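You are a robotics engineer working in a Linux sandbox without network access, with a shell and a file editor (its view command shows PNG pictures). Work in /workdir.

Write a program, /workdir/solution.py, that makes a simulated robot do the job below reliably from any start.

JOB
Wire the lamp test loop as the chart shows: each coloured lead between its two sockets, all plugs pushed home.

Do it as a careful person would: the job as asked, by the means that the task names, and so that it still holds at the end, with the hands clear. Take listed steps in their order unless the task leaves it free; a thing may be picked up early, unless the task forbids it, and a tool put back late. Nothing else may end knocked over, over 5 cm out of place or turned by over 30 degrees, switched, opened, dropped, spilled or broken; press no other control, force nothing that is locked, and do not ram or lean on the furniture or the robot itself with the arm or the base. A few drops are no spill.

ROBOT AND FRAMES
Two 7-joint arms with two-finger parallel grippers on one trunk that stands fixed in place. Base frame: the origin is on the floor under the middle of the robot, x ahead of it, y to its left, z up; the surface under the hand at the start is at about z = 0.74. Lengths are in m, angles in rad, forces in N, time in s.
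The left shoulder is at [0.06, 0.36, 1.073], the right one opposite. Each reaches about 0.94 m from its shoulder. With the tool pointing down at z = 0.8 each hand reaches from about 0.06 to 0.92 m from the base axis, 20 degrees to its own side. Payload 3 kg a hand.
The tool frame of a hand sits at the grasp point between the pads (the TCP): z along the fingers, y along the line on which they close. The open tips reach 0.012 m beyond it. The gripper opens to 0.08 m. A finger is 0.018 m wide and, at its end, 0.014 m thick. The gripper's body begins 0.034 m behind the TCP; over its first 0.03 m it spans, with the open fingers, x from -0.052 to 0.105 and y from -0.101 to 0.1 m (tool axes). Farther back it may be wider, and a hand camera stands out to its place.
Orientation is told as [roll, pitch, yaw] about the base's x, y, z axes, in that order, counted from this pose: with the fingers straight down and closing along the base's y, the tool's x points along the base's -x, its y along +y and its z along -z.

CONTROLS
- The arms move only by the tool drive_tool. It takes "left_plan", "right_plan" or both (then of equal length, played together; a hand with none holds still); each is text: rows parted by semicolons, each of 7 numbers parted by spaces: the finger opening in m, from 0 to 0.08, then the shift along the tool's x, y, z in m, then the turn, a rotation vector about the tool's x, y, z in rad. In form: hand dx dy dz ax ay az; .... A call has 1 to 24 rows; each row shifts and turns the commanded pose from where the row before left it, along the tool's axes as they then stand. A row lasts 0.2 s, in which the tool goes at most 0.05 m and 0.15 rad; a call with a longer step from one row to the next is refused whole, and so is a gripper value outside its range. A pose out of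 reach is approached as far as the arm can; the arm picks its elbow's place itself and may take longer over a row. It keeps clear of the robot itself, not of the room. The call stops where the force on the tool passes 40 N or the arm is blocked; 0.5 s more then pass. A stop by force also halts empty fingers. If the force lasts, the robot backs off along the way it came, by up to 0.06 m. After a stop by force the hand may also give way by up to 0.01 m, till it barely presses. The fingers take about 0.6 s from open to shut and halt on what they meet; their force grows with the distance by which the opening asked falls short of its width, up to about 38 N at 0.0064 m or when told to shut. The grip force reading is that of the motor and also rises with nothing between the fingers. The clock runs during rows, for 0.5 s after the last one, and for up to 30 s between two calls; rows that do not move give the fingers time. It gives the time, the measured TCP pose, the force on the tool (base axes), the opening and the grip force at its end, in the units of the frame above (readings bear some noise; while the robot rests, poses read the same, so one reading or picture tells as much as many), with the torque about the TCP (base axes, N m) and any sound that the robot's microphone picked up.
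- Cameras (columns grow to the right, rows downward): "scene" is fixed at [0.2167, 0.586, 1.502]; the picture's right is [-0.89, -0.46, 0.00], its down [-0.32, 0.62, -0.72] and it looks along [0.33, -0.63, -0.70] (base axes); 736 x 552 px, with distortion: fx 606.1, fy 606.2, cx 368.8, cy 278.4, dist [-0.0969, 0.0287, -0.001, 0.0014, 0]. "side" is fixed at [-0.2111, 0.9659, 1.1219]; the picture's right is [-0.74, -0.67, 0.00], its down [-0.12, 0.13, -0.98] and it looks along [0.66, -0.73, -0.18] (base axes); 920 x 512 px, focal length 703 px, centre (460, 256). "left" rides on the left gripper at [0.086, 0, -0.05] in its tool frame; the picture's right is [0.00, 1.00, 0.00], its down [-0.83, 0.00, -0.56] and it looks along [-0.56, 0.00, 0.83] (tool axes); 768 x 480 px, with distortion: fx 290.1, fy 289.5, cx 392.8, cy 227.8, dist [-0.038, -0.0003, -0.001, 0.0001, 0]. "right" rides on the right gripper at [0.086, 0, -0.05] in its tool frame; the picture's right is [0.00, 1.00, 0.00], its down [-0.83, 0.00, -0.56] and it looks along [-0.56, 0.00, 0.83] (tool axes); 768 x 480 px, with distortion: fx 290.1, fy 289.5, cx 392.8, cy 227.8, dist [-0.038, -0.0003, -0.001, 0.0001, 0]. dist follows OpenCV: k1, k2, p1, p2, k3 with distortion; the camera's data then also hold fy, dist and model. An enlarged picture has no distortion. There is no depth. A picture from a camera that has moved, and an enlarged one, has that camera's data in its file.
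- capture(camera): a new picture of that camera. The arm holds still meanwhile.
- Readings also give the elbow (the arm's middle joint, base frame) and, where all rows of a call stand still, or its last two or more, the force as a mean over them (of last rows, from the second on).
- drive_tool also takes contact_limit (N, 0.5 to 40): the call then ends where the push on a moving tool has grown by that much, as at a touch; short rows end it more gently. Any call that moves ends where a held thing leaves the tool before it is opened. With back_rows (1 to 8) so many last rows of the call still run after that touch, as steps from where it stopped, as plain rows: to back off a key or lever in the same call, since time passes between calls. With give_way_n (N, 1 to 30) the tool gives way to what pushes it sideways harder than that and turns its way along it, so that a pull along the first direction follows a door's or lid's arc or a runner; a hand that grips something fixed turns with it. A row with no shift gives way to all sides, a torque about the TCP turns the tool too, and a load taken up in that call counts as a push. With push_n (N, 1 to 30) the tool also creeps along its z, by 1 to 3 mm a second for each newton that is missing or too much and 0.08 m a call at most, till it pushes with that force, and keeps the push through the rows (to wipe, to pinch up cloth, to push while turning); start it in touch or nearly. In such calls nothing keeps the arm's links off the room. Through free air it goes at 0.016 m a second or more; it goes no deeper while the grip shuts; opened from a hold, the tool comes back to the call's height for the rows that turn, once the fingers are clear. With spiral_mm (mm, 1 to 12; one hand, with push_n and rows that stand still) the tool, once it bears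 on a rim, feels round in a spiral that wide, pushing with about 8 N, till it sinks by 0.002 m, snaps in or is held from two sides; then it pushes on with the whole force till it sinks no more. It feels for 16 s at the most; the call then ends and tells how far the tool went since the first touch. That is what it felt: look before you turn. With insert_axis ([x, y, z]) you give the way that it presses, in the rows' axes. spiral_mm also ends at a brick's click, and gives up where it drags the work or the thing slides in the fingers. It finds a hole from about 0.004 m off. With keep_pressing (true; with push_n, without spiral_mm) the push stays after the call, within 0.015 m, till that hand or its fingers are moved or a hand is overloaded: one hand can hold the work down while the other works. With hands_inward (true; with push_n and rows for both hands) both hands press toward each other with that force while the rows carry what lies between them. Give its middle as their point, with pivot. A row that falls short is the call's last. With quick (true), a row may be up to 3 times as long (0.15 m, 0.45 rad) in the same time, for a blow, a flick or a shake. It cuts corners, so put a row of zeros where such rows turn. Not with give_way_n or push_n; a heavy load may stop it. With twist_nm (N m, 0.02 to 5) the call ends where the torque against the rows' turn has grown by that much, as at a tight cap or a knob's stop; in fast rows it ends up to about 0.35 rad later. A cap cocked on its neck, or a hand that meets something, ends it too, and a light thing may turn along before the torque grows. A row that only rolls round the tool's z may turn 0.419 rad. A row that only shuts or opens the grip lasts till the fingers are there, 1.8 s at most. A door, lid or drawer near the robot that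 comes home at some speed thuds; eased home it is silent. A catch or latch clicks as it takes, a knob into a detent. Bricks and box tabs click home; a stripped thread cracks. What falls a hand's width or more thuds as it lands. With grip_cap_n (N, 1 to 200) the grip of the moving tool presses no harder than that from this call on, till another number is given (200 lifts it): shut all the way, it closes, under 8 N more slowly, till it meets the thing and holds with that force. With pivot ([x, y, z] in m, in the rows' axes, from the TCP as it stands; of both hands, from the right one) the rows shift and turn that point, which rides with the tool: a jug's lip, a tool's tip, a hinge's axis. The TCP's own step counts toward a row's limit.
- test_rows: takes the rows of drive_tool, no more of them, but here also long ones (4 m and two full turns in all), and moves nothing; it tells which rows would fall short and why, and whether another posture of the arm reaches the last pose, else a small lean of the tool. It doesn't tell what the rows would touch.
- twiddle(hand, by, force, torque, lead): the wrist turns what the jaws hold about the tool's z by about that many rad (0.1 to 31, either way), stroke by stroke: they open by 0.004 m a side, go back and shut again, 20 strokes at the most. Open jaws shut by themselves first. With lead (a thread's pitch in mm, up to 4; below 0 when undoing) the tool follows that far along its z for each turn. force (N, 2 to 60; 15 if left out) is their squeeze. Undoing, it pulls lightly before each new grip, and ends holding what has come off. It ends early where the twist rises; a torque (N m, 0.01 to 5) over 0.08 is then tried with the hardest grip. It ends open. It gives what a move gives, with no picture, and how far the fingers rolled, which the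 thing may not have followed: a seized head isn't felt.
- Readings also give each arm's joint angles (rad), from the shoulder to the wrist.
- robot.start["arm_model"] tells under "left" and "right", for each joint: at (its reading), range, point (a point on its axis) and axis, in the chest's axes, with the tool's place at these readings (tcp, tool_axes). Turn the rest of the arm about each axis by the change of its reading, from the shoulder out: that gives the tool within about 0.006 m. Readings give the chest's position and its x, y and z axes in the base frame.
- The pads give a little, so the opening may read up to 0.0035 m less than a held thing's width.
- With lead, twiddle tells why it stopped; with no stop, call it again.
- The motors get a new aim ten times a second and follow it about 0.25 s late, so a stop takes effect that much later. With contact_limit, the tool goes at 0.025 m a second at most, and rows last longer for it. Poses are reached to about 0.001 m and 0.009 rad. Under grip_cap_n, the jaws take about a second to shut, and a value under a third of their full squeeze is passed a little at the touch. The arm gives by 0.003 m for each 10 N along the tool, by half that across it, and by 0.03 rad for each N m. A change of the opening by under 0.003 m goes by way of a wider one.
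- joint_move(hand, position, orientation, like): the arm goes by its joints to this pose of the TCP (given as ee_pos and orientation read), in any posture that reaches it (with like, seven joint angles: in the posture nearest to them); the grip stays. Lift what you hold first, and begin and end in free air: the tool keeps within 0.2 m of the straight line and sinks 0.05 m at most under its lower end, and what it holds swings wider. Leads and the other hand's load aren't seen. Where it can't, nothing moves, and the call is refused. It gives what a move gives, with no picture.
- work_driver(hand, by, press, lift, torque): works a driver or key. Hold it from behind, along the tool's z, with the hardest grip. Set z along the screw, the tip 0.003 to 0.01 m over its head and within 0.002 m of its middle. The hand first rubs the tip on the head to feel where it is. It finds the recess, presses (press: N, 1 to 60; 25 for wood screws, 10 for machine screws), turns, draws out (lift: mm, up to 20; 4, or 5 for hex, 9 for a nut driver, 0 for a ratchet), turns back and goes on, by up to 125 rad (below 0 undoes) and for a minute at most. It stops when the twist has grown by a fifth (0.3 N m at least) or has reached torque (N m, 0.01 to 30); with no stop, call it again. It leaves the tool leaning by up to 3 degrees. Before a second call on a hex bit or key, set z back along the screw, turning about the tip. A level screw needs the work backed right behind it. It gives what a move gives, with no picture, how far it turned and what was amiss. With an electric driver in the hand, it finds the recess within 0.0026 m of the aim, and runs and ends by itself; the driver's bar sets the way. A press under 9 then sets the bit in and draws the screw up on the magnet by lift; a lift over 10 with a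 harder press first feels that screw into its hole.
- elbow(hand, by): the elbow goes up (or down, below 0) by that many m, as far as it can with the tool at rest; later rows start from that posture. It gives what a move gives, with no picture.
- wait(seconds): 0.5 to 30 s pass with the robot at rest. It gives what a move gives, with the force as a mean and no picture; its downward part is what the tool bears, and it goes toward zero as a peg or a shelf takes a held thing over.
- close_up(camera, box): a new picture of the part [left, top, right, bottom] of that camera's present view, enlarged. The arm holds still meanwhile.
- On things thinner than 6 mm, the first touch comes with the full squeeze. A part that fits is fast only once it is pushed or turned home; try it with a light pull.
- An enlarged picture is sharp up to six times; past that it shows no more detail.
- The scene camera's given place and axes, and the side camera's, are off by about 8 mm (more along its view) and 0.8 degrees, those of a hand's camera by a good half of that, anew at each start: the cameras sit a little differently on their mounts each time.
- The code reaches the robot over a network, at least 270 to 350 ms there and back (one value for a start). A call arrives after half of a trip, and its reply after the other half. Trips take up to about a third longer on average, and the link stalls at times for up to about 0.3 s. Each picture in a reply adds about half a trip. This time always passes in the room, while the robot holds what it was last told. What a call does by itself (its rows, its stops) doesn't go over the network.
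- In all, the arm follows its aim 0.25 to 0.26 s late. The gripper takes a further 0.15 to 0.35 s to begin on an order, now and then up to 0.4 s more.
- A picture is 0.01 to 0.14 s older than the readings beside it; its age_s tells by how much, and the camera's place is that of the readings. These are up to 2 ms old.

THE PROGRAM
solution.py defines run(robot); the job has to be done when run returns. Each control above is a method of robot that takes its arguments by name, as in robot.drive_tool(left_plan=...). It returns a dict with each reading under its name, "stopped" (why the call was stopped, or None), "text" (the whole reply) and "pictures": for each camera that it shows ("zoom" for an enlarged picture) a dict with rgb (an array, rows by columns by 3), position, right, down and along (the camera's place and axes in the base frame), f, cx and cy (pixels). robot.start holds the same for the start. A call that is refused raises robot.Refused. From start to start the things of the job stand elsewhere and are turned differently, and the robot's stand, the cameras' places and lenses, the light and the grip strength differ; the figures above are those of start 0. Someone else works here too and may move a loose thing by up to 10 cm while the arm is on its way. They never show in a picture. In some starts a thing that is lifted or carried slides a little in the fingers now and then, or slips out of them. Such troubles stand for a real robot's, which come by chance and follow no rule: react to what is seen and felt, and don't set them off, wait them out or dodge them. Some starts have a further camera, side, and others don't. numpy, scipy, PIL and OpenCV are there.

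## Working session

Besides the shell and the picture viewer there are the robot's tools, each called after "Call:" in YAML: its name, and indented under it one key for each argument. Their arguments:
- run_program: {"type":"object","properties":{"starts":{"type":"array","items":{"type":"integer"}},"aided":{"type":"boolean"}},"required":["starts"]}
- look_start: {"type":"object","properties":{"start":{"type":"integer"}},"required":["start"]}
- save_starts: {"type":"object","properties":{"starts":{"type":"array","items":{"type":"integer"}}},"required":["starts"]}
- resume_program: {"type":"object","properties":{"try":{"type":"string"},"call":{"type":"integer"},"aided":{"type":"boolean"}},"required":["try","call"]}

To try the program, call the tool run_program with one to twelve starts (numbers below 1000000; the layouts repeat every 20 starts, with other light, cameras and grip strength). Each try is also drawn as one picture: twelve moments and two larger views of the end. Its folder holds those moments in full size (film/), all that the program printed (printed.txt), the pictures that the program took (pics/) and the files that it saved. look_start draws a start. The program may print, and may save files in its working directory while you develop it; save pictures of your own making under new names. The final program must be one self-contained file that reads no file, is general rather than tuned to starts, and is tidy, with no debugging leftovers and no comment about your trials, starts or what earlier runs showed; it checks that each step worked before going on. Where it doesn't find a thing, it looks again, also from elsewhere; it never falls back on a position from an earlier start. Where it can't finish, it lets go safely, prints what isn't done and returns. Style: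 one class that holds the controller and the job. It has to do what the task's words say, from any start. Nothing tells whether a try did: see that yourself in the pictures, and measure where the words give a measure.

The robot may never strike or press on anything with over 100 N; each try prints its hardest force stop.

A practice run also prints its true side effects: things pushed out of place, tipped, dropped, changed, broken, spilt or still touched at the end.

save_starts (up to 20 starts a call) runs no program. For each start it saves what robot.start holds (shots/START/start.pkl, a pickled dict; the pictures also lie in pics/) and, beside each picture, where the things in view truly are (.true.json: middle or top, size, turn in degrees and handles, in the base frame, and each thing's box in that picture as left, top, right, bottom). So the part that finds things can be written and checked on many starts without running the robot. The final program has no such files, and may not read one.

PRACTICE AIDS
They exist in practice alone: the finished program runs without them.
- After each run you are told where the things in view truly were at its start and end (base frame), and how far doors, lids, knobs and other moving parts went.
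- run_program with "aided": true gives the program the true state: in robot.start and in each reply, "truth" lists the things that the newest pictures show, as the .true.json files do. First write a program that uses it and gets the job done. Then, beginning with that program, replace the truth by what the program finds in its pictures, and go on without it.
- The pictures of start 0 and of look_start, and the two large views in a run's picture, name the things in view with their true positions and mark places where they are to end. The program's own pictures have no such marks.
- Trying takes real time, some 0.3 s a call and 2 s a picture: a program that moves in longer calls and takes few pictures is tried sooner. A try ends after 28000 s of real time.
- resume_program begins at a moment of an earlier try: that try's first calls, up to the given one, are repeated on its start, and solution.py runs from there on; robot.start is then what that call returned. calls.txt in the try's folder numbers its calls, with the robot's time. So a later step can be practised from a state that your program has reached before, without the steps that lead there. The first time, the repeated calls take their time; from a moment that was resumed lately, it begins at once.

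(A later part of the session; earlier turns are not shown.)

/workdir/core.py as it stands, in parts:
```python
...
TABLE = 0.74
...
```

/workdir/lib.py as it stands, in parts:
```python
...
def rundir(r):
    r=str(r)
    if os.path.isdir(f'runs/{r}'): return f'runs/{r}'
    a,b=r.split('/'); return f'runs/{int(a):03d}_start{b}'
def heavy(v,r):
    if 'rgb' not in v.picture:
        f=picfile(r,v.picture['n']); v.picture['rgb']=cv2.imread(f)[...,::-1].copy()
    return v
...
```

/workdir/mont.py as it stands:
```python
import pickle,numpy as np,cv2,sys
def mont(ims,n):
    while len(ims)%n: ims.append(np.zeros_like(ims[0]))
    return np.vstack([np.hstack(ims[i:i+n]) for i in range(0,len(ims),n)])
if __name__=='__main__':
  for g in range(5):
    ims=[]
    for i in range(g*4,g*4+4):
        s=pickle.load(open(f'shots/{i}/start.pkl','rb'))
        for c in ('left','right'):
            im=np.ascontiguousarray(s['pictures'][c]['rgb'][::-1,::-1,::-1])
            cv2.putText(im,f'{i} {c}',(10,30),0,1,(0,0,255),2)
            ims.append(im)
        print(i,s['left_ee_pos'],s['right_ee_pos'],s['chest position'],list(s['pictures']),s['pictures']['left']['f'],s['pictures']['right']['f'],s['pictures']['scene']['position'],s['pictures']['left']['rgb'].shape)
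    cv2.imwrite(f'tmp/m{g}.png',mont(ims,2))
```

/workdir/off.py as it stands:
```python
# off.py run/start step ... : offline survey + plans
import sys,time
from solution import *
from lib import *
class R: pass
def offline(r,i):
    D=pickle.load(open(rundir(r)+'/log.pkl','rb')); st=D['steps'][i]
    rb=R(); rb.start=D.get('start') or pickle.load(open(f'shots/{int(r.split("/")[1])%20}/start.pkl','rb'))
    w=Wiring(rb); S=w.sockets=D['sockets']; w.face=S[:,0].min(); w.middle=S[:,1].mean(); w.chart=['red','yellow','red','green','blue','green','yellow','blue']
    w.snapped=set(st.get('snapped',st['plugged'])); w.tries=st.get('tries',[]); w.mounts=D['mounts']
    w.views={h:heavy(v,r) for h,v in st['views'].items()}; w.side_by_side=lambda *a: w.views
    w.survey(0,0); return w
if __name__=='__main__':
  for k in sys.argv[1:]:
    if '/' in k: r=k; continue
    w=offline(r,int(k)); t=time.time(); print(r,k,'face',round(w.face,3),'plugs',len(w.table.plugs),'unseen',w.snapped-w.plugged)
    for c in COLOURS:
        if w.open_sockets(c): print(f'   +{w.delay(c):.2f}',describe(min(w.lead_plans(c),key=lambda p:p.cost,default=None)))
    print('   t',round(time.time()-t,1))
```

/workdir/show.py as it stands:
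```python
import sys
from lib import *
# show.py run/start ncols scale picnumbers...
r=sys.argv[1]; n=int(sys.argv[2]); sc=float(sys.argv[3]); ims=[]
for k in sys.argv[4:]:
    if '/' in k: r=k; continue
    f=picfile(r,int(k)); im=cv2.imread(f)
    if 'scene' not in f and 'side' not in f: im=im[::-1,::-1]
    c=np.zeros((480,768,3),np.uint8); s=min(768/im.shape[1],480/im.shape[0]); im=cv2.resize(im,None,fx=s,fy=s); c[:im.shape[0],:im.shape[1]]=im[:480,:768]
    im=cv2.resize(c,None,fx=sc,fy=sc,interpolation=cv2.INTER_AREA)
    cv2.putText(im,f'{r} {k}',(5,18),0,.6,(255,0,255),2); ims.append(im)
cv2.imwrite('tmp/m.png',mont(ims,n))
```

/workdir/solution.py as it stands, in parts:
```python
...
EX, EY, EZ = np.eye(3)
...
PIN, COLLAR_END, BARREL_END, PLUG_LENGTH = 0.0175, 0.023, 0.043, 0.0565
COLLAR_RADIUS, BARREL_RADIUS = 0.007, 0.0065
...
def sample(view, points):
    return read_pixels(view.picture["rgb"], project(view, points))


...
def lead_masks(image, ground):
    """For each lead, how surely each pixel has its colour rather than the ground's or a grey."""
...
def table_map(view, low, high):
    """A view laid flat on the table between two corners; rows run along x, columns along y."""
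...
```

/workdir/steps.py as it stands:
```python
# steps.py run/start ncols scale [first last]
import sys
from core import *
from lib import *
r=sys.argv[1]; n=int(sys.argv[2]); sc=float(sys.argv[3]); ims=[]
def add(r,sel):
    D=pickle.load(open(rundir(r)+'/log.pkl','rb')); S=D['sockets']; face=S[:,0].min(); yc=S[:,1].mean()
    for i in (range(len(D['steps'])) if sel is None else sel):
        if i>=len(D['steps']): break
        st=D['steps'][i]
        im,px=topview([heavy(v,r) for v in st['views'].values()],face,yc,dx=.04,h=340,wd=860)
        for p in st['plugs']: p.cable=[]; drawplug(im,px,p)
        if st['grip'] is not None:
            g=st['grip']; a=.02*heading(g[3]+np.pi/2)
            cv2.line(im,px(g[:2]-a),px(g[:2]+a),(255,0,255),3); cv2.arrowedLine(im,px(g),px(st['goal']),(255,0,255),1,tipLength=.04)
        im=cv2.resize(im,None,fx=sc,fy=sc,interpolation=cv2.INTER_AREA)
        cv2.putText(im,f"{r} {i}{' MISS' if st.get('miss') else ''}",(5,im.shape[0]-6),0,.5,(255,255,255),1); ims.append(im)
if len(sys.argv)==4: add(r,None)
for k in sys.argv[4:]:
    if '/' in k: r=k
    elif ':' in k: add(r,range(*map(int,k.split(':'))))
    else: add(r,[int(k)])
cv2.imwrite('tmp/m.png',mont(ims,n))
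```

View /workdir/tmp/m.png

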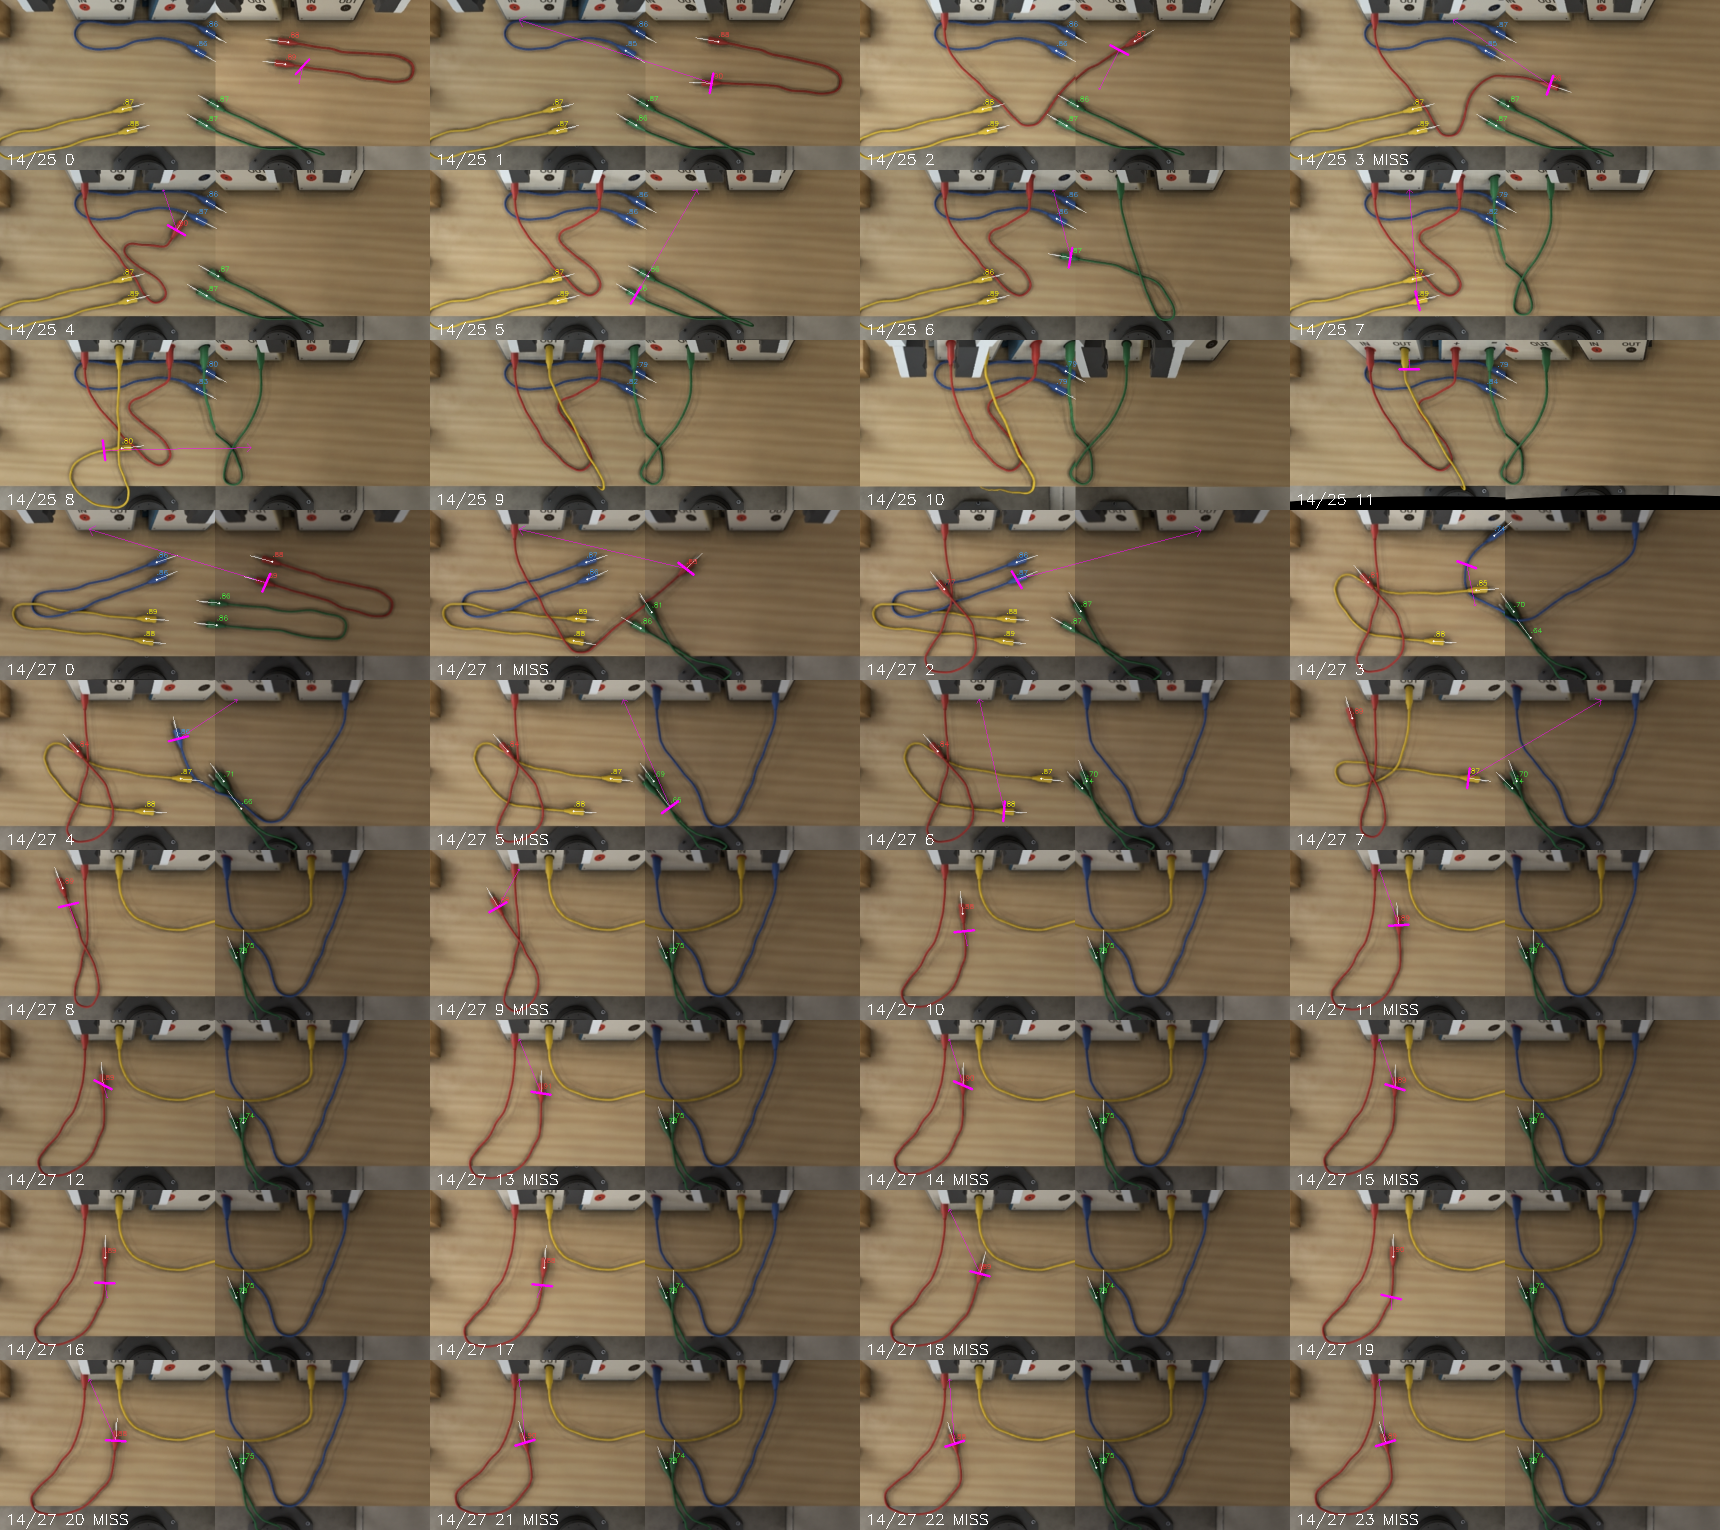

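```bash
cd /workdir && cat > lg.sh <<'E'
# lg.sh run/start step : calls of one step
d=$(python3 -c "from lib import *;print(rundir('$1'))")
awk -v s="$2" '{b=b"\n"$0} /^STEP/{if($2==s){print b;exit};b=""}' $d/printed.txt | grep -v -E "pic[0-9]|^$" | sed -E "s/ e-?0\.[0-9]+//g; s/ t=[0-9.]+//; s/\{'contact_limit': ([0-9]+)\}/cl\1/; s/ +/ /g; s/, /,/g" | cut -c1-150 | tail -n ${3:-30}
E
grep -h -E "UNSEEN|CHART" runs/014_start27/printed.txt | head -3; bash lg.sh 14/27 0 6; bash lg.sh 14/25 8 9;  bash lg.sh 14/25 11 16; bash lg.sh 14/25 14 12
```

```text
CHART ['red', 'yellow', 'red', 'green', 'blue', 'green', 'yellow', 'blue'] 0.6835 -0.009
UNSEEN {0}
 #46 drive l [0.6381,0.2432,0.7901] o[ 0 -15 0] F[-0.9,0.3,0.5] w0.0117 
 #47 drive l [0.6613,0.2422,0.7907] o[ 0 -15 0] F[1.5,0.3,-1.4] w0.0117 cl6 STOP r14: touch 
 #48 drive l [0.6667,0.2425,0.7909] o[ 0 -15 0] F[-0.1,-0.7,1.1] w0.0117 cl20 STOP r14: touch ['heard: snap']
 #49 drive l [0.6674,0.2429,0.79] o[ 0 -15 0] F[0.6,-0.4,-0.1] w0.0254 
 #50 drive l [0.658,0.2428,0.8905] o[ 0 -15 0] F[-0.3,0.2,0.0] w0.0254 
STEP 0 red l al=0.000 at [ 0.578 -0.111] yaw=66 sk=-8 l=15 c=0.17/0.17 -> socket 0 
 #187 drive l [0.5037,0.2128,0.7699] o[ 0 -15 -82] F[0.3,-0.9,0.7] w0.0158 
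 #188 drive l [0.5039,0.2135,0.7543] o[ 0 -15 -82] F[0.4,-1.4,1.6] w0.0158 cl4 
 #189 drive l [0.5039,0.2135,0.7543] o[ 0 -15 -82] F[-0.3,-0.8,-0.5] w0.0024 
 #190 drive l [0.5038,0.2144,0.8694] o[ 0 -15 -82] F[-0.1,0.5,-0.5] w0.0024 
 #191 drive l [0.5107,-0.0817,0.8702] o[ 0 -15 -89] F[-0.3,0.6,0.1] w0.0025 
 #192 drive l [0.509,-0.0808,0.7617] o[ 0 -15 -89] F[0.1,0.5,0.6] w0.0025 
 #193 drive l [0.509,-0.0806,0.7618] o[ 0 -15 -89] F[0.0,0.4,-0.9] w0.0171 
 #194 drive l [0.5082,-0.081,0.8898] o[ 0 -15 -89] F[0.4,0.5,-0.6] w0.0171 
STEP 8 yellow l al=0.035 at [0.504 0.213] yaw=-82 sk=0 l=15 c=1.86/0.04 -> [ 0.509 -0.081] yaw=-90 
 #211 drive l [0.6673,0.1826,0.7912] o[ 0 -15 0] F[-0.6,-0.2,-0.1] w0.0117 
 #212 drive l [0.627,0.1819,0.79] o[ 0 -15 0] F[0.6,0.0,1.3] w0.0116 ['heard: pop']
 #213 drive l [0.6185,0.3078,1.2161] o[ 0 -15 0] F[-0.6,-0.1,-3.1] w0.0116 cl5 STOP r13: touch 
 #214 drive l [0.6263,0.1869,0.8862] o[ 0 -15 0] F[0.3,-0.1,0.8] w0.0116 
 #215 drive l [0.6266,0.1821,0.8721] o[ 0 -15 0] F[-0.5,-0.4,0.0] w0.0116 
 #216 drive l [0.6264,0.1824,0.8693] o[ 0 -15 0] F[0.4,-0.3,-0.3] w0.0116 
 #217 drive l [0.6166,0.1826,0.8699] o[ 0 -15 0] F[-1.3,0.5,-0.7] w0.0116 
 #218 drive l [0.6171,0.1823,0.7915] o[ 0 -15 0] F[-0.9,0.4,0.7] w0.0116 
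 #219 drive l [0.638,0.1827,0.7914] o[ 0 -15 0] F[0.0,0.3,-0.1] w0.0116 
 #220 drive l [0.6379,0.1827,0.7915] o[ 0 -15 0] F[-0.3,0.3,0.6] w0.0116 
 #221 drive l [0.6566,0.1824,0.7891] o[ 0 -15 0] F[5.2,-2.9,-4.5] w0.0116 cl6 STOP r12: touch 
 #222 drive l [0.6634,0.1822,0.7903] o[ 0 -13 0] F[-0.1,-0.2,0.1] w0.0116 {'push_n': 18,'spiral_mm': 5} STOP r4: it sank and bears again,or is held fr
 #223 drive l [0.6678,0.1822,0.7909] o[ 0 -13 0] F[-0.1,0.7,-0.3] w0.0116 cl20 STOP r12: touch ['heard: snap']
 #224 drive l [0.6676,0.1822,0.7897] o[ 0 -13 0] F[0.3,-0.2,-0.5] w0.0256 
 #225 drive l [0.6589,0.1816,0.8898] o[ 0 -13 0] F[-0.8,-0.4,0.3] w0.0256 
STEP 11 AFRESH left socket 1 top [0.617 0.333 1.29 ] cost=5.33 
 #248 drive l [0.6174,0.1823,0.8694] o[ 0 -15 0] F[0.8,0.4,0.1] w0.0117 
 #249 drive l [0.6168,0.1838,0.7914] o[ 0 -15 0] F[0.2,0.3,-0.2] w0.0117 
 #250 drive l [0.6374,0.1823,0.7913] o[ 0 -15 0] F[-0.6,-1.2,0.8] w0.0117 
 #251 drive l [0.6374,0.1823,0.7913] o[ 0 -15 0] F[0.0,0.0,0.1] w0.0117 
 #252 drive l [0.6496,0.1827,0.7901] o[ 0 -15 0] F[-0.9,0.3,-2.1] w0.0117 cl6 STOP r9: touch 
 #253 drive l [0.6607,0.1825,0.7893] o[ 0 -14 0] F[0.8,-0.2,-1.5] w0.0117 {'push_n': 18,'spiral_mm': 5} STOP r4: it sank and bears again,or is held fr
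 #254 drive l [0.6621,0.1822,0.7899] o[ 0 -14 0] F[1.6,-0.4,0.9] w0.0117 cl20 STOP r9: touch 
 #255 drive l [0.5589,0.1824,0.7877] o[ 0 -14 0] F[-0.3,-0.3,0.3] w0.0117 
 #256 drive l [0.5595,0.1825,0.7623] o[ 0 -14 0] F[-0.9,-0.7,-0.1] w0.0117 cl8 
 #257 drive l [0.5594,0.1823,0.7624] o[ 0 -14 0] F[-0.4,-0.1,-0.5] w0.0257 
 #258 drive l [0.5587,0.1815,0.8901] o[ 0 -14 0] F[0.7,0.3,-0.4] w0.0257 ['heard: thud']
STEP 14 AFRESH left socket 1 top [0.617 0.333 1.29 ] cost=6.23 MISS
```

```bash
cd /workdir && bash lg.sh 14/25 14 19 | head -7; cat > t8.py <<'E'
from off import *
import solution
# seated scores in all logged surveys
for r in sys.argv[1:]:
    D=pickle.load(open(rundir(r)+'/log.pkl','rb')); S=D['sockets']; chart=['red','yellow','red','green','blue','green','yellow','blue']
    for i in (1,len(D['steps'])-1):
        st=D['steps'][i]; out=[]
        for v in st['views'].values():
            f=table_map(heavy(v,r),[S[0,0]-.3,-.4],[S[0,0],.4])
            stations = np.linspace(COLLAR_END, BARREL_END, 8) - PIN
            out.append([lead_masks(sample(v,(S[k]-np.outer(stations,EX)+.7*BARREL_RADIUS*EZ)[None]),f.ground)[chart[k]].mean() for k in range(8)])
        print(r,i,np.max(out,0).round(2),st['snapped'],f.ground.round(2))
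E
python3 t8.py 14/27 14/24 14/50; python3 - <<'E'
from lib import *
D=pickle.load(open(rundir('14/27')+'/log.pkl','rb')); n=D['steps'][1]['views']['left'].picture['n']
D2=pickle.load(open(rundir('14/25')+'/log.pkl','rb')); n2=D2['steps'][13]['views']['left'].picture['n']
import os; os.system(f'python3 show.py 14/27 2 1.1 {n} 14/25 {n2}')
E
```

```text
 #241 drive l [0.6668,0.1827,0.791] o[ 0 -15 0] F[-0.1,-0.5,0.3] w0.0256 cl4 
 #242 drive l [0.667,0.1825,0.7913] o[ 0 -15 0] F[0.3,-1.2,0.1] w0.0117 
 #243 drive l [0.6264,0.1822,0.7902] o[ 0 -15 0] F[-0.4,0.2,0.0] w0.0117 ['heard: pop']
 #244 drive l [0.6181,0.308,1.2172] o[ 0 -15 0] F[-0.8,0.1,-4.7] w0.0117 cl5 STOP r13: touch 
 #245 drive l [0.6253,0.1865,0.8858] o[ 0 -15 0] F[0.0,1.0,-0.1] w0.0117 
 #246 drive l [0.6259,0.1812,0.8725] o[ 0 -15 0] F[0.4,1.4,-0.4] w0.0117 
 #247 drive l [0.6258,0.181,0.87] o[ 0 -15 0] F[0.0,0.3,-0.3] w0.0117 
14/27 1 [0.5  0.   0.12 0.   0.   0.   0.   0.  ] {0} [ 0.2   0.03 -0.23]
14/27 40 [0.58 1.   0.   0.   1.   0.   1.   0.65] {1, 4, 6, 7} [ 0.2   0.03 -0.23]
14/24 1 [0.12 0.   0.12 0.   0.   0.   0.   0.5 ] {7} [ 0.2   0.04 -0.25]
14/24 29 [1. 1. 1. 1. 1. 1. 1. 1.] {0, 1, 2, 3, 4, 5, 6, 7} [ 0.21  0.04 -0.25]
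14/50 1 [0.12 0.   0.12 0.   0.   0.   0.   0.  ] set() [ 0.18  0.05 -0.22]
14/50 62 [1. 1. 1. 1. 0. 1. 0. 1.] {1, 2, 3, 5, 6} [ 0.17  0.05 -0.22]
```

View /workdir/tmp/m.png

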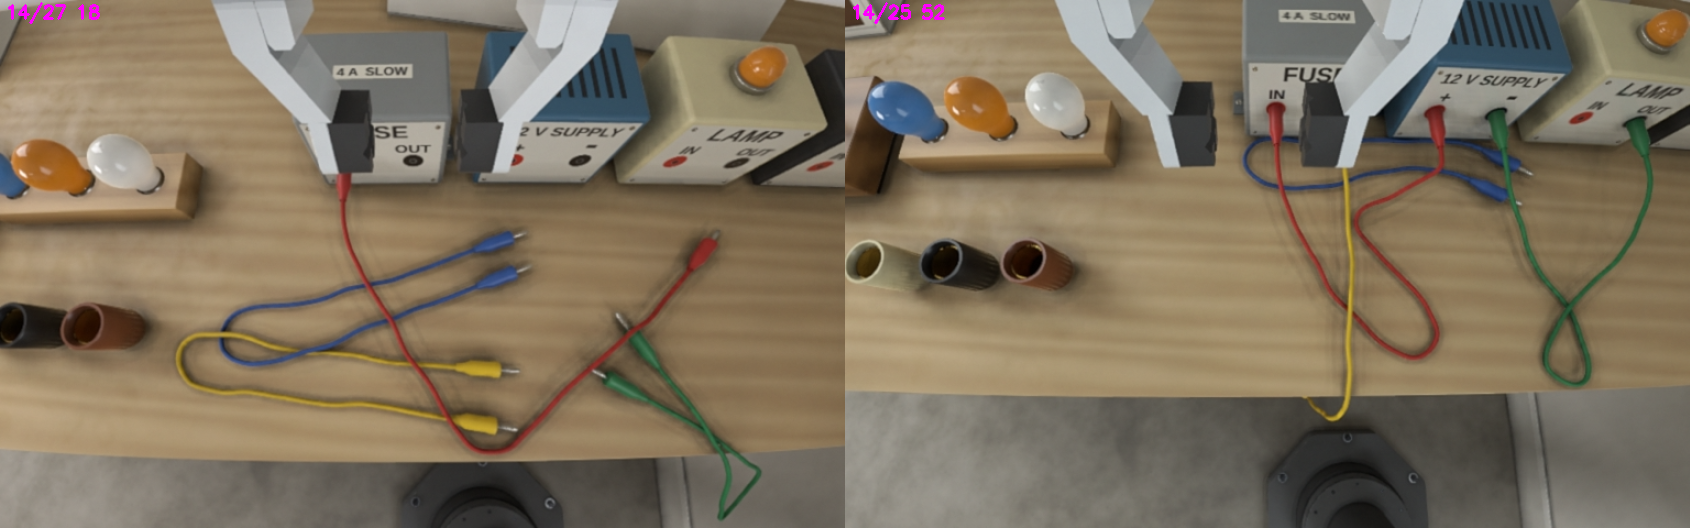

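```bash
cd /workdir && cat > why.py <<'E'
# why.py run : compact step list with reasons
import sys,re,glob
from lib import rundir
ds=[d for a in sys.argv[1:] for d in ([rundir(a)] if '/' in a else sorted(glob.glob(f'runs/{int(a):03d}_*')))]
for d in ds:
    out=[];b=''
    for l in open(d+'/printed.txt'):
        b+=l
        if l.startswith('STEP'):
            w=l.split(); s=w[1]+':'
            if 'AFRESH' in l: s+='R'+w[5]
            else:
                al=float(w[4][3:]); s+=w[2][0]+(re.search(r'socket (\d)',l)[1] if 'socket' in l else ('H' if 'hang' in l else '~')+f'{al*100:.0f}')
                if re.search(r'en=-?0\.0[1-9]',l): s+='e'
            t=[k for k,p in dict(slip='left the tool',spiral='spiral_mm',moved='again None',pop='pop',thud='thud',F40='passe|force stop|limit of',refused='REFUSED',unseen='UNSEEN',short='short|blocked').items() if re.search(p,b)]
            if 'MISS' in l:
                m=re.search(r"'contact_limit': 4}.*\n(?:.*contact_limit.*\n)*.* w(\S+)",b); t.insert(0,'MISS'+(f' w{float(m[1])*1000:.1f}' if m else ''))
            out.append(s+(f"({','.join(t)})" if t else '')); b=''
    print(d[5:],' '.join(out),'TRACEBACK' if 'Traceback' in b else '')
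E
python3 why.py 14; grep -h STOP runs/014_*/printed.txt | grep -v -E "touch|left the tool|sank" | sed -E 's/.*STOP r[0-9]+//' | cut -c1-70 | sort | uniq -c;  python3 steps.py 14/24 4 .5 0:14 14/50 0:14
```

```text
014_start21 0:r~4 1:r~4 2:r~0 3:r~0 4:r~0 5:r~0 6:r~0 7:r~0 8:r~0 9:r~0 10:r~0 11:r~5 12:r~0 13:r~0 14:r~0 15:r~10 16:r~0 17:r~0 18:r~8 19:r~0 20:r~4 21:r~0 22:r~8 23:r~0 24:r~4 25:r~0 26:r~0 27:r~0 28:r~0 29:r~0 30:r~0 31:r~0 32:r~0 33:b~0(F40) 34:b7(MISS w11.9,spiral) 35:b4 36:r2 37:r~4 38:r~0 39:r0(MISS w11.6,spiral) 
014_start22 0:r~0 1:r0 2:r~4 3:r2 4:g5(MISS w11.8,spiral) 5:g5 6:g~11(MISS w4.5,F40) 7:g~4(MISS w0.0) 8:g~8(pop) 9:g~0(unseen) 10:g~6(unseen) 11:y1(unseen) 12:y~4(unseen) 13:y~11(unseen) 14:y6(MISS w12.0,spiral,unseen) 15:y6(unseen) 16:g~4(F40,unseen) 17:g~4(unseen) 18:g~5(unseen) 19:g~4(unseen) 20:g5(MISS w5.6,unseen) 21:g~5 22:g~5 23:g~4 24:g~4(F40) 25:b~20 26:g~4 27:g5(MISS w3.5) 28:b~6 29:b7 32:g~4(unseen) 33:g5(MISS w5.1,unseen) 36:g5(MISS w5.1,unseen) 39:g5(MISS w5.8,unseen) 42:R7(spiral,pop,unseen) 43:b~4(unseen) 44:b4(spiral) 47:g~4(unseen) 48:g3(MISS w12.2,spiral) 49:g5(unseen) 
014_start24 0:b7(spiral) 1:r~0(unseen) 2:r0(spiral,unseen) 3:r~5(unseen) 4:r2(unseen) 5:b~10(unseen) 6:b4(unseen) 8:g~4(unseen) 10:y~6(unseen) 11:y1(unseen) 14:R1(pop,unseen) 15:y~0(unseen) 16:y6(unseen) 19:g~17(unseen) 22:g~4(unseen) 25:g5(spiral,unseen) 26:g3(spiral,unseen) 
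014_start25 0:r~4 1:r0(spiral) 2:r~4 3:r2(MISS w11.5,spiral) 4:r2 5:g5 6:g3 7:y1 8:y~4 11:R1(spiral,pop) 14:R1(MISS w11.7,spiral,pop,thud) 15:b~0 16:b~8 17:b4(MISS w13.5,F40) 18:b4(MISS w11.9,spiral) 19:b~5(MISS,moved) 20:b~5(MISS,moved) 21:b~5(MISS,moved) 22:b~4 23:b~5 24:b7 25:b~14 28:R7(spiral,pop) 29:b~0 30:b4 
014_start27 0:r0 1:r0(MISS w12.1,spiral,unseen) 2:b7 3:b~8 4:b4 5:g3(MISS w3.4) 6:y1 7:y6 8:r~4 9:r0(MISS w11.5,spiral) 10:r~4 11:r0(MISS w11.5,spiral) 12:r~0 13:r0(MISS w11.6,spiral) 14:r0(MISS w11.9,spiral) 15:r0(MISS w11.5,spiral) 16:r~5 17:r~4 18:r0(MISS w11.7,spiral) 19:r~8 20:r0(MISS w11.7,spiral) 21:r0(MISS w11.9,spiral) 22:r0(MISS w11.4,spiral) 23:r0(MISS w11.5,spiral) 24:r~6 25:r~4 26:r0(MISS w11.5,spiral) 27:r~4 28:r0(MISS w11.2,spiral) 29:r~4 30:r0(MISS w11.9,spiral) 31:r~10 32:r~0 33:r0(MISS w12.2,spiral) 34:g~6 35:g~4(MISS w11.7) 36:g~4 37:g3(MISS w17.6) 38:g3(MISS,moved) 39:g3(MISS,moved) 
014_start50 0:r~4 1:r0(MISS w11.6,spiral) 2:r0(MISS w16.9,F40) 3:r0 4:r~4 5:r0(MISS w11.4,spiral,unseen) 6:r0(MISS w11.7,spiral) 7:b~5(MISS) 8:b~5(MISS) 9:b~14 10:b7 11:r2(spiral,unseen) 13:b~4(unseen) 14:b7(MISS w12.5,slip,thud,unseen) 15:b7(MISS w12.0,spiral) 16:b7(MISS w11.9,spiral) 17:b7(MISS w11.6,spiral) 18:y6 19:y~8 20:y1 21:b7(MISS w11.6,spiral) 24:R1(pop,unseen) 27:R6(pop,unseen) 30:R1(pop,unseen) 33:R2(pop,unseen) 34:g~5 35:g3(MISS w23.7) 36:g3(MISS w15.9) 37:g~5 38:g3(spiral) 39:g~5 40:g5 41:b4 44:R4(pop,unseen) 47:R6(pop,unseen) 50:R1(spiral,pop,unseen) 53:R2(pop,unseen) 56:b~17(MISS,moved,unseen) 57:b~6 60:R4(MISS w11.7,spiral,pop,F40,unseen) 
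      4 : the force on the tool passed its limit at 40 N 
      1 : the force on the tool passed its limit at 40 N ['head pan, tilt: [0.
      1 : the force on the tool passed its limit at 53 N 
```

View /workdir/tmp/m.png

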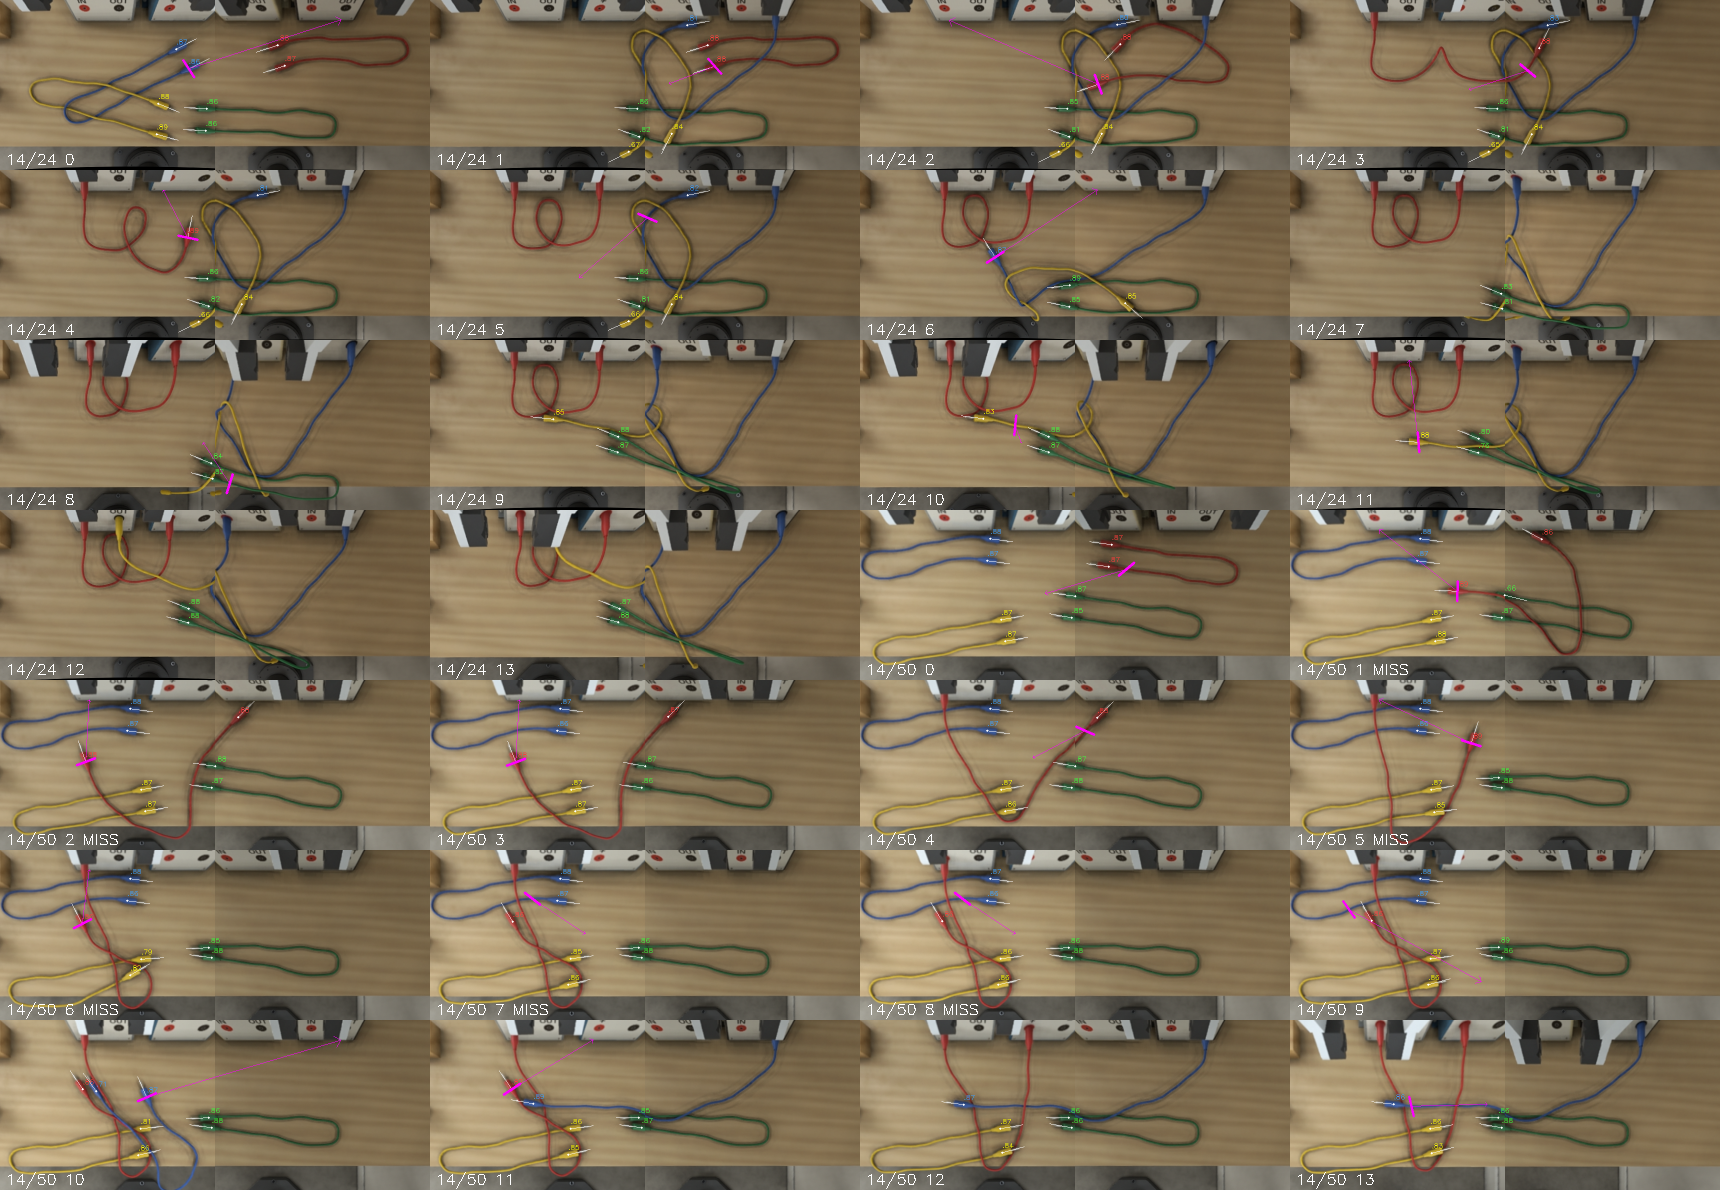

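```bash
cd /workdir && bash lg.sh 14/22 4 16 | head -11;  for a in "14/22 14" "14/25 3" "14/50 1" "14/21 34"; do echo $a; bash lg.sh $a 16 | grep -E "again|cl4|cl6|push_n|cl20"; done; grep -h spiral_mm runs/014_*/printed.txt | sed -E 's/.*STOP r[0-9]+//; s/[0-9.]+ m/X m/g' | cut -c1-220 | sort | uniq -c;  grep -h -B1 "passed its" runs/014_*/printed.txt | cut -c1-135
```

```text
 #108 drive r [0.558,-0.0817,0.7704] o[ 0 -15 84] F[0.8,-0.2,-0.1] w0.0246 
 #109 drive r [0.5568,-0.0821,0.7543] o[ 0 -15 84] F[0.4,-0.2,3.4] w0.0247 cl4 
 #110 drive r [0.5568,-0.0821,0.7544] o[ 0 -15 84] F[-0.4,0.2,1.1] w0.0118 
 #111 drive r [0.5574,-0.0817,0.8696] o[ 0 -15 84] F[-0.2,0.0,-0.6] w0.0118 
 #112 drive r [0.6662,-0.1134,0.8686] o[ 0 -15 0] F[0.1,0.2,0.8] w0.0118 
 #113 drive r [0.6655,-0.1143,0.7917] o[ 0 -15 0] F[0.4,0.4,-0.4] w0.0118 
 #114 drive r [0.6873,-0.1148,0.7891] o[ 0 -15 0] F[-0.3,0.3,-0.6] w0.0118 
 #115 drive r [0.6884,-0.1144,0.7899] o[ 0 -15 0] F[0.2,0.7,-0.6] w0.0118 
 #116 drive r [0.6984,-0.1136,0.7891] o[ 0 -15 0] F[-0.8,0.1,-1.4] w0.0118 cl6 STOP r9: touch 
 #117 drive r [0.7095,-0.1131,0.7883] o[ 0 -13 -1] F[-1.6,-1.1,-0.5] w0.0118 {'push_n': 18,'spiral_mm': 5} STOP r4: it sank and bears again,or is held
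 #118 drive r [0.7098,-0.1131,0.7884] o[ 0 -13 -1] F[-1.0,-1.4,2.6] w0.0118 cl20 STOP r7: touch 
14/22 14
 #266 drive r [0.5208,0.1142,0.7543] o[ 0 -15 110] F[1.4,0.3,0.0] w0.029 cl4 
 #273 drive r [0.7011,-0.2012,0.7902] o[ 0 -15 0] F[-1.3,-0.4,-0.5] w0.0118 cl6 STOP r10: touch 
 #274 drive r [0.7129,-0.2016,0.7863] o[ 0 -13 -1] F[-0.2,-0.4,0.4] w0.0118 {'push_n': 18,'spiral_mm': 5} STOP r4: it sank and bears again,or is held 
 #275 drive r [0.7133,-0.2016,0.7864] o[ 0 -13 -1] F[0.5,0.7,0.9] w0.0118 cl20 STOP r8: touch 
14/25 3
 again [ 1. -1.]
 #91 drive l [0.5556,-0.0992,0.7543] o[ 0 -15 -108] F[0.5,0.2,-0.1] w0.0255 cl4 
 #98 drive l [0.649,0.0944,0.7903] o[ 0 -15 0] F[-0.7,-0.4,0.1] w0.0112 cl6 STOP r9: touch 
 #99 drive l [0.6542,0.0943,0.7822] o[ 0 -14 0] F[-1.9,0.2,0.1] w0.0112 {'push_n': 18,'spiral_mm': 5} STOP r4: it sank and bears again,or is held from
14/50 1
 #55 drive l [0.6624,0.0372,0.7556] o[ 0 -15 88] F[0.2,-0.5,0.3] w0.025 cl4 
 #62 drive l [0.7504,0.1915,0.7922] o[ 1 -15 0] F[0.8,0.5,-0.2] w0.0116 cl6 STOP r9: touch 
 #63 drive l [0.7607,0.1926,0.793] o[ 1 -15 -1] F[-1.7,0.9,0.9] w0.0116 {'push_n': 18,'spiral_mm': 5} STOP r4: it sank and bears again,or is held from
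 #64 drive l [0.7608,0.1926,0.7931] o[ 1 -15 -1] F[-3.1,0.3,-0.2] w0.0116 cl20 STOP r8: touch 
14/21 34
 #500 drive r [0.5518,0.056,0.7541] o[ 0 -15 -138] F[-0.6,-0.6,-0.2] w0.0367 cl4 ['head pan,tilt: [0.113,0.826]']
 #508 drive r [0.6524,-0.2608,0.7882] o[ 0 -15 0] F[-0.4,0.2,-0.2] w0.0116 cl6 STOP r10: touch ['head pan,tilt: [0.113,0.826]']
 #509 drive r [0.6525,-0.2644,0.7922] o[ 0 -15 0] F[-8.2,1.5,0.3] w0.0116 {'push_n': 18,'spiral_mm': 5} ['the right tool went since the first touch: [
      1   #364 drive t=807.0 l [0.634, 0.2487, 0.7909] o[ -1 -13  -1] F[-9.5, -0.1, 2.7] w0.0118 e0.3111 {'push_n': 18, 'spiral_mm': 5}  ['the left tool went since the first touch: [0.002, 0.0042, 0.0018]']
      1   #509 drive t=1315.1 r [0.6525, -0.2644, 0.7922] o[  0 -15   0] F[-8.2, 1.5, 0.3] w0.0116 e-0.2229 {'push_n': 18, 'spiral_mm': 5}  ['the right tool went since the first touch: [0.0, -0.0036, 0.0041]', 'head pan, tilt: [
      1 : it sank and bears again, or is held from two sides ['the left tool went since the first touch: [0.0024, 0.0011, -0.0001]', 'head pan, tilt: [0.113, 0.826]']
      1 : it sank and bears again, or is held from two sides ['the left tool went since the first touch: [0.0052, 0.0001, -0.0076]']
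      1 : it sank and bears again, or is held from two sides ['the left tool went since the first touch: [0.0055, -0.0004, 0.0009]']
      1 : it sank and bears again, or is held from two sides ['the left tool went since the first touch: [0.0058, 0.0, 0.0002]', 'heard: snap']
      1 : it sank and bears again, or is held from two sides ['the left tool went since the first touch: [0.0064, 0.0004, -0.0001]']
      1 : it sank and bears again, or is held from two sides ['the left tool went since the first touch: [0.0113, -0.0003, -0.0015]']
      1 : it sank and bears again, or is held from two sides ['the left tool went since the first touch: [0.0123, 0.0, 0.0043]']
      1 : it sank and bears again, or is held from two sides ['the left tool went since the first touch: [0.0146, 0.001, 0.0044]']
      1 : it sank and bears again, or is held from two sides ['the left tool went since the first touch: [0.0166, 0.0028, -0.0008]', 'heard: snap']
      1 : it sank and bears again, or is held from two sides ['the left tool went since the first touch: [0.018, -0.0001, -0.0017]', 'heard: snap']
      1 : it sank and bears again, or is held from two sides ['the left tool went since the first touch: [0.0181, -0.0011, -0.002]', 'heard: snap']
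      1 : it sank and bears again, or is held from two sides ['the left tool went since the first touch: [0.0193, 0.0006, 0.009]']
      1 : it sank and bears again, or is held from two sides ['the left tool went since the first touch: [0.0193, 0.0007, 0.0088]']
      1 : it sank and bears again, or is held from two sides ['the left tool went since the first touch: [0.0195, 0.0004, 0.0084]']
      1 : it sank and bears again, or is held from two sides ['the left tool went since the first touch: [0.0196, -0.0031, 0.0098]']
      1 : it sank and bears again, or is held from two sides ['the left tool went since the first touch: [0.0196, -0.0056, 0.0086]']
      1 : it sank and bears again, or is held from two sides ['the left tool went since the first touch: [0.0196, 0.0023, 0.0093]']
      1 : it sank and bears again, or is held from two sides ['the left tool went since the first touch: [0.0197, -0.0005, 0.0119]']
      1 : it sank and bears again, or is held from two sides ['the left tool went since the first touch: [0.0198, -0.0049, 0.0096]']
      1 : it sank and bears again, or is held from two sides ['the left tool went since the first touch: [0.0198, -0.0058, 0.0082]']
      1 : it sank and bears again, or is held from two sides ['the left tool went since the first touch: [0.0199, -0.0012, 0.01]']
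      1 : it sank and bears again, or is held from two sides ['the left tool went since the first touch: [0.02, 0.005, 0.0081]']
      1 : it sank and bears again, or is held from two sides ['the left tool went since the first touch: [0.0201, -0.0024, 0.0079]']
      1 : it sank and bears again, or is held from two sides ['the left tool went since the first touch: [0.0202, -0.0016, 0.0096]']
      1 : it sank and bears again, or is held from two sides ['the left tool went since the first touch: [0.0202, 0.0032, 0.0095]']
      1 : it sank and bears again, or is held from two sides ['the left tool went since the first touch: [0.0235, -0.0019, -0.001]']
      1 : it sank and bears again, or is held from two sides ['the right tool went since the first touch: [0.005, 0.0, 0.0003]']
      1 : it sank and bears again, or is held from two sides ['the right tool went since the first touch: [0.006, 0.0003, 0.0005]', 'heard: snap']
      1 : it sank and bears again, or is held from two sides ['the right tool went since the first touch: [0.0062, -0.0001, 0.0008]', 'heard: snap']
      1 : it sank and bears again, or is held from two sides ['the right tool went since the first touch: [0.0096, 0.0, 0.0003]']
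      1 : it sank and bears again, or is held from two sides ['the right tool went since the first touch: [0.0109, 0.0003, -0.001]']
      1 : it sank and bears again, or is held from two sides ['the right tool went since the first touch: [0.0114, -0.0002, 0.0003]', 'heard: snap']
      1 : it sank and bears again, or is held from two sides ['the right tool went since the first touch: [0.0115, -0.0006, -0.0033]']
      1 : it sank and bears again, or is held from two sides ['the right tool went since the first touch: [0.0117, 0.0001, -0.0031]', 'heard: snap']
      1 : it sank and bears again, or is held from two sides ['the right tool went since the first touch: [0.012, -0.0004, 0.0021]']
      1 : it sank and bears again, or is held from two sides ['the right tool went since the first touch: [0.0178, -0.0012, 0.0019]', 'heard: snap']
      1 : it sank and bears again, or is held from two sides ['the right tool went since the first touch: [0.0181, -0.0014, 0.0001]', 'heard: snap']
      1 : it sank and bears again, or is held from two sides ['the right tool went since the first touch: [0.019, 0.0008, 0.0085]']
      1 : it sank and bears again, or is held from two sides ['the right tool went since the first touch: [0.019, 0.0039, 0.0075]']
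      1 : it sank and bears again, or is held from two sides ['the right tool went since the first touch: [0.0191, 0.0045, 0.0065]']
      1 : it sank and bears again, or is held from two sides ['the right tool went since the first touch: [0.0194, -0.0028, 0.0096]']
  #487 drive t=1244.6 l [0.618, 0.1327, 0.7542] o[  0 -15  32] F[-0.4, 0.2, 1.2] w0.0488 e0.2417 {'contact_limit': 4}  ['head pan, tilt
  #488 drive t=1246.0 l [0.6179, 0.133, 0.7542] o[  0 -15  32] F[0.2, 0.1, 1.7] w0.0118 e0.2417  STOP r1: the force on the tool passed 
--
  #152 drive t=341.5 r [0.5945, -0.1227, 0.861] o[  0 -15  14] F[27.9, 1.8, -21.1] w0.0045 e-0.2826   
  #153 drive t=342.7 r [0.5917, -0.1259, 0.8584] o[  0 -15  10] F[25.0, 2.4, -17.4] w0.0046 e-0.2795  STOP r2: the force on the tool pa
--
  #306 drive t=699.0 r [0.5422, -0.0712, 0.7708] o[  0 -15   8] F[0.7, -0.2, -0.5] w0.0156 e-0.2248   
  #307 drive t=701.3 r [0.5403, -0.0731, 0.7542] o[  0 -15   8] F[-0.3, -1.0, -0.4] w0.0156 e-0.2199 {'contact_limit': 4} STOP r7: the 
--
  #410 drive t=936.8 r [0.5557, -0.2312, 0.7544] o[  0 -15 -45] F[-0.8, 0.0, 2.6] w0.0193 e-0.2835 {'contact_limit': 4}  
  #411 drive t=938.2 r [0.556, -0.2304, 0.754] o[  0 -15 -45] F[-0.6, 0.3, 1.3] w0.0034 e-0.2846  STOP r1: the force on the tool passed
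--
  #298 drive t=704.9 l [0.5207, 0.2544, 0.7544] o[  0 -15 -66] F[-0.8, -0.4, 2.3] w0.0135 e0.3324   
  #299 drive t=706.3 l [0.521, 0.2542, 0.7541] o[  0 -15 -66] F[-0.1, -0.1, 1.1] w0.0278 e0.3324  STOP r1: the force on the tool passed
--
  #77 drive t=172.9 l [0.6607, 0.1984, 0.7542] o[  0 -15  20] F[-0.6, 0.5, 1.2] w0.0255 e0.2731 {'contact_limit': 4}  
  #78 drive t=174.2 l [0.6606, 0.1994, 0.7546] o[  0 -15  20] F[0.6, -0.3, 0.1] w0.0169 e0.2719  STOP r1: the force on the tool passed 
--
  #764 joint t=1863.8 l [0.6345, 0.2105, 0.9551] o[ 0 21  0] F[0.5, -0.2, 0.0] w0.0256 e0.3118   
  #765 joint t=1865.1 r [0.664, -0.2195, 0.9447] o[ 0 22 -1] F[-1.4, 4.2, -0.1] w0.0172 e-0.3147  stopped: the force on the tool passed
```

```bash
cd /workdir && bash lg.sh 14/50 7 5; cat > t9.py <<'E'
from off import *
# arch heights from the two views
for r,i,c,k in (('9/30',14,'green',3),('9/30',14,'green',5),('9/33',11,'green',3),('9/33',11,'blue',4),('14/27',20,'blue',4),('14/25',8,'green',3)):
    w=offline(r,i); V=list(w.views.values()); out=[]
    for d in (.05,.07,.09,.11,.13,.15,.18,.21):
        Y,H=np.meshgrid(w.sockets[k,1]+np.arange(-.05,.05,.001),np.arange(0,.07,.001))
        P=np.stack([np.full_like(Y,w.face-d),Y,TABLE+H],-1)
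        m=np.prod([lead_masks(sample(v,P),np.array([.2,.04,-.24]))[c] for v in V],0).sum(1)
        out.append((m@H[:,0])/max(m.sum(),1e-6))
    print(r,c,k,np.round(np.array(out)*1000))
E
python3 t9.py
```

```text
 #160 joint l [0.7278,0.1667,0.8701] o[ 0 -20 -38] F[0.2,0.6,-0.1] w0.0256 
 again [0. 0.]
 #162 drive l [0.7276,0.1651,0.7962] o[ 0 -20 -38] F[-1.1,0.4,2.3] w0.0383 cl8 STOP r7: touch 
 #163 drive l [0.7274,0.1656,0.889] o[ 0 -19 -38] F[-0.9,0.7,-1.6] w0.0383 
STEP 7 blue l al=0.050 at [0.728 0.166] yaw=-38 sk=48 l=20 c=2.20/0.56 -> [0.658 0.06 ] yaw=-101 MISS
9/30 green 3 [41. 37. 32. 27. 22. 17. 11.  7.]
9/30 green 5 [41. 37. 32. 27. 22. 17. 11.  7.]
9/33 green 3 [30. 12.  9.  6.  4.  3.  2.  2.]
9/33 blue 4 [41. 38. 35. 34. 34. 35. 21.  0.]
14/27 blue 4 [42. 38. 33. 24. 16. 10.  0.  0.]
14/25 green 3 [42. 37. 29. 22. 15.  9.  0.  0.]
```

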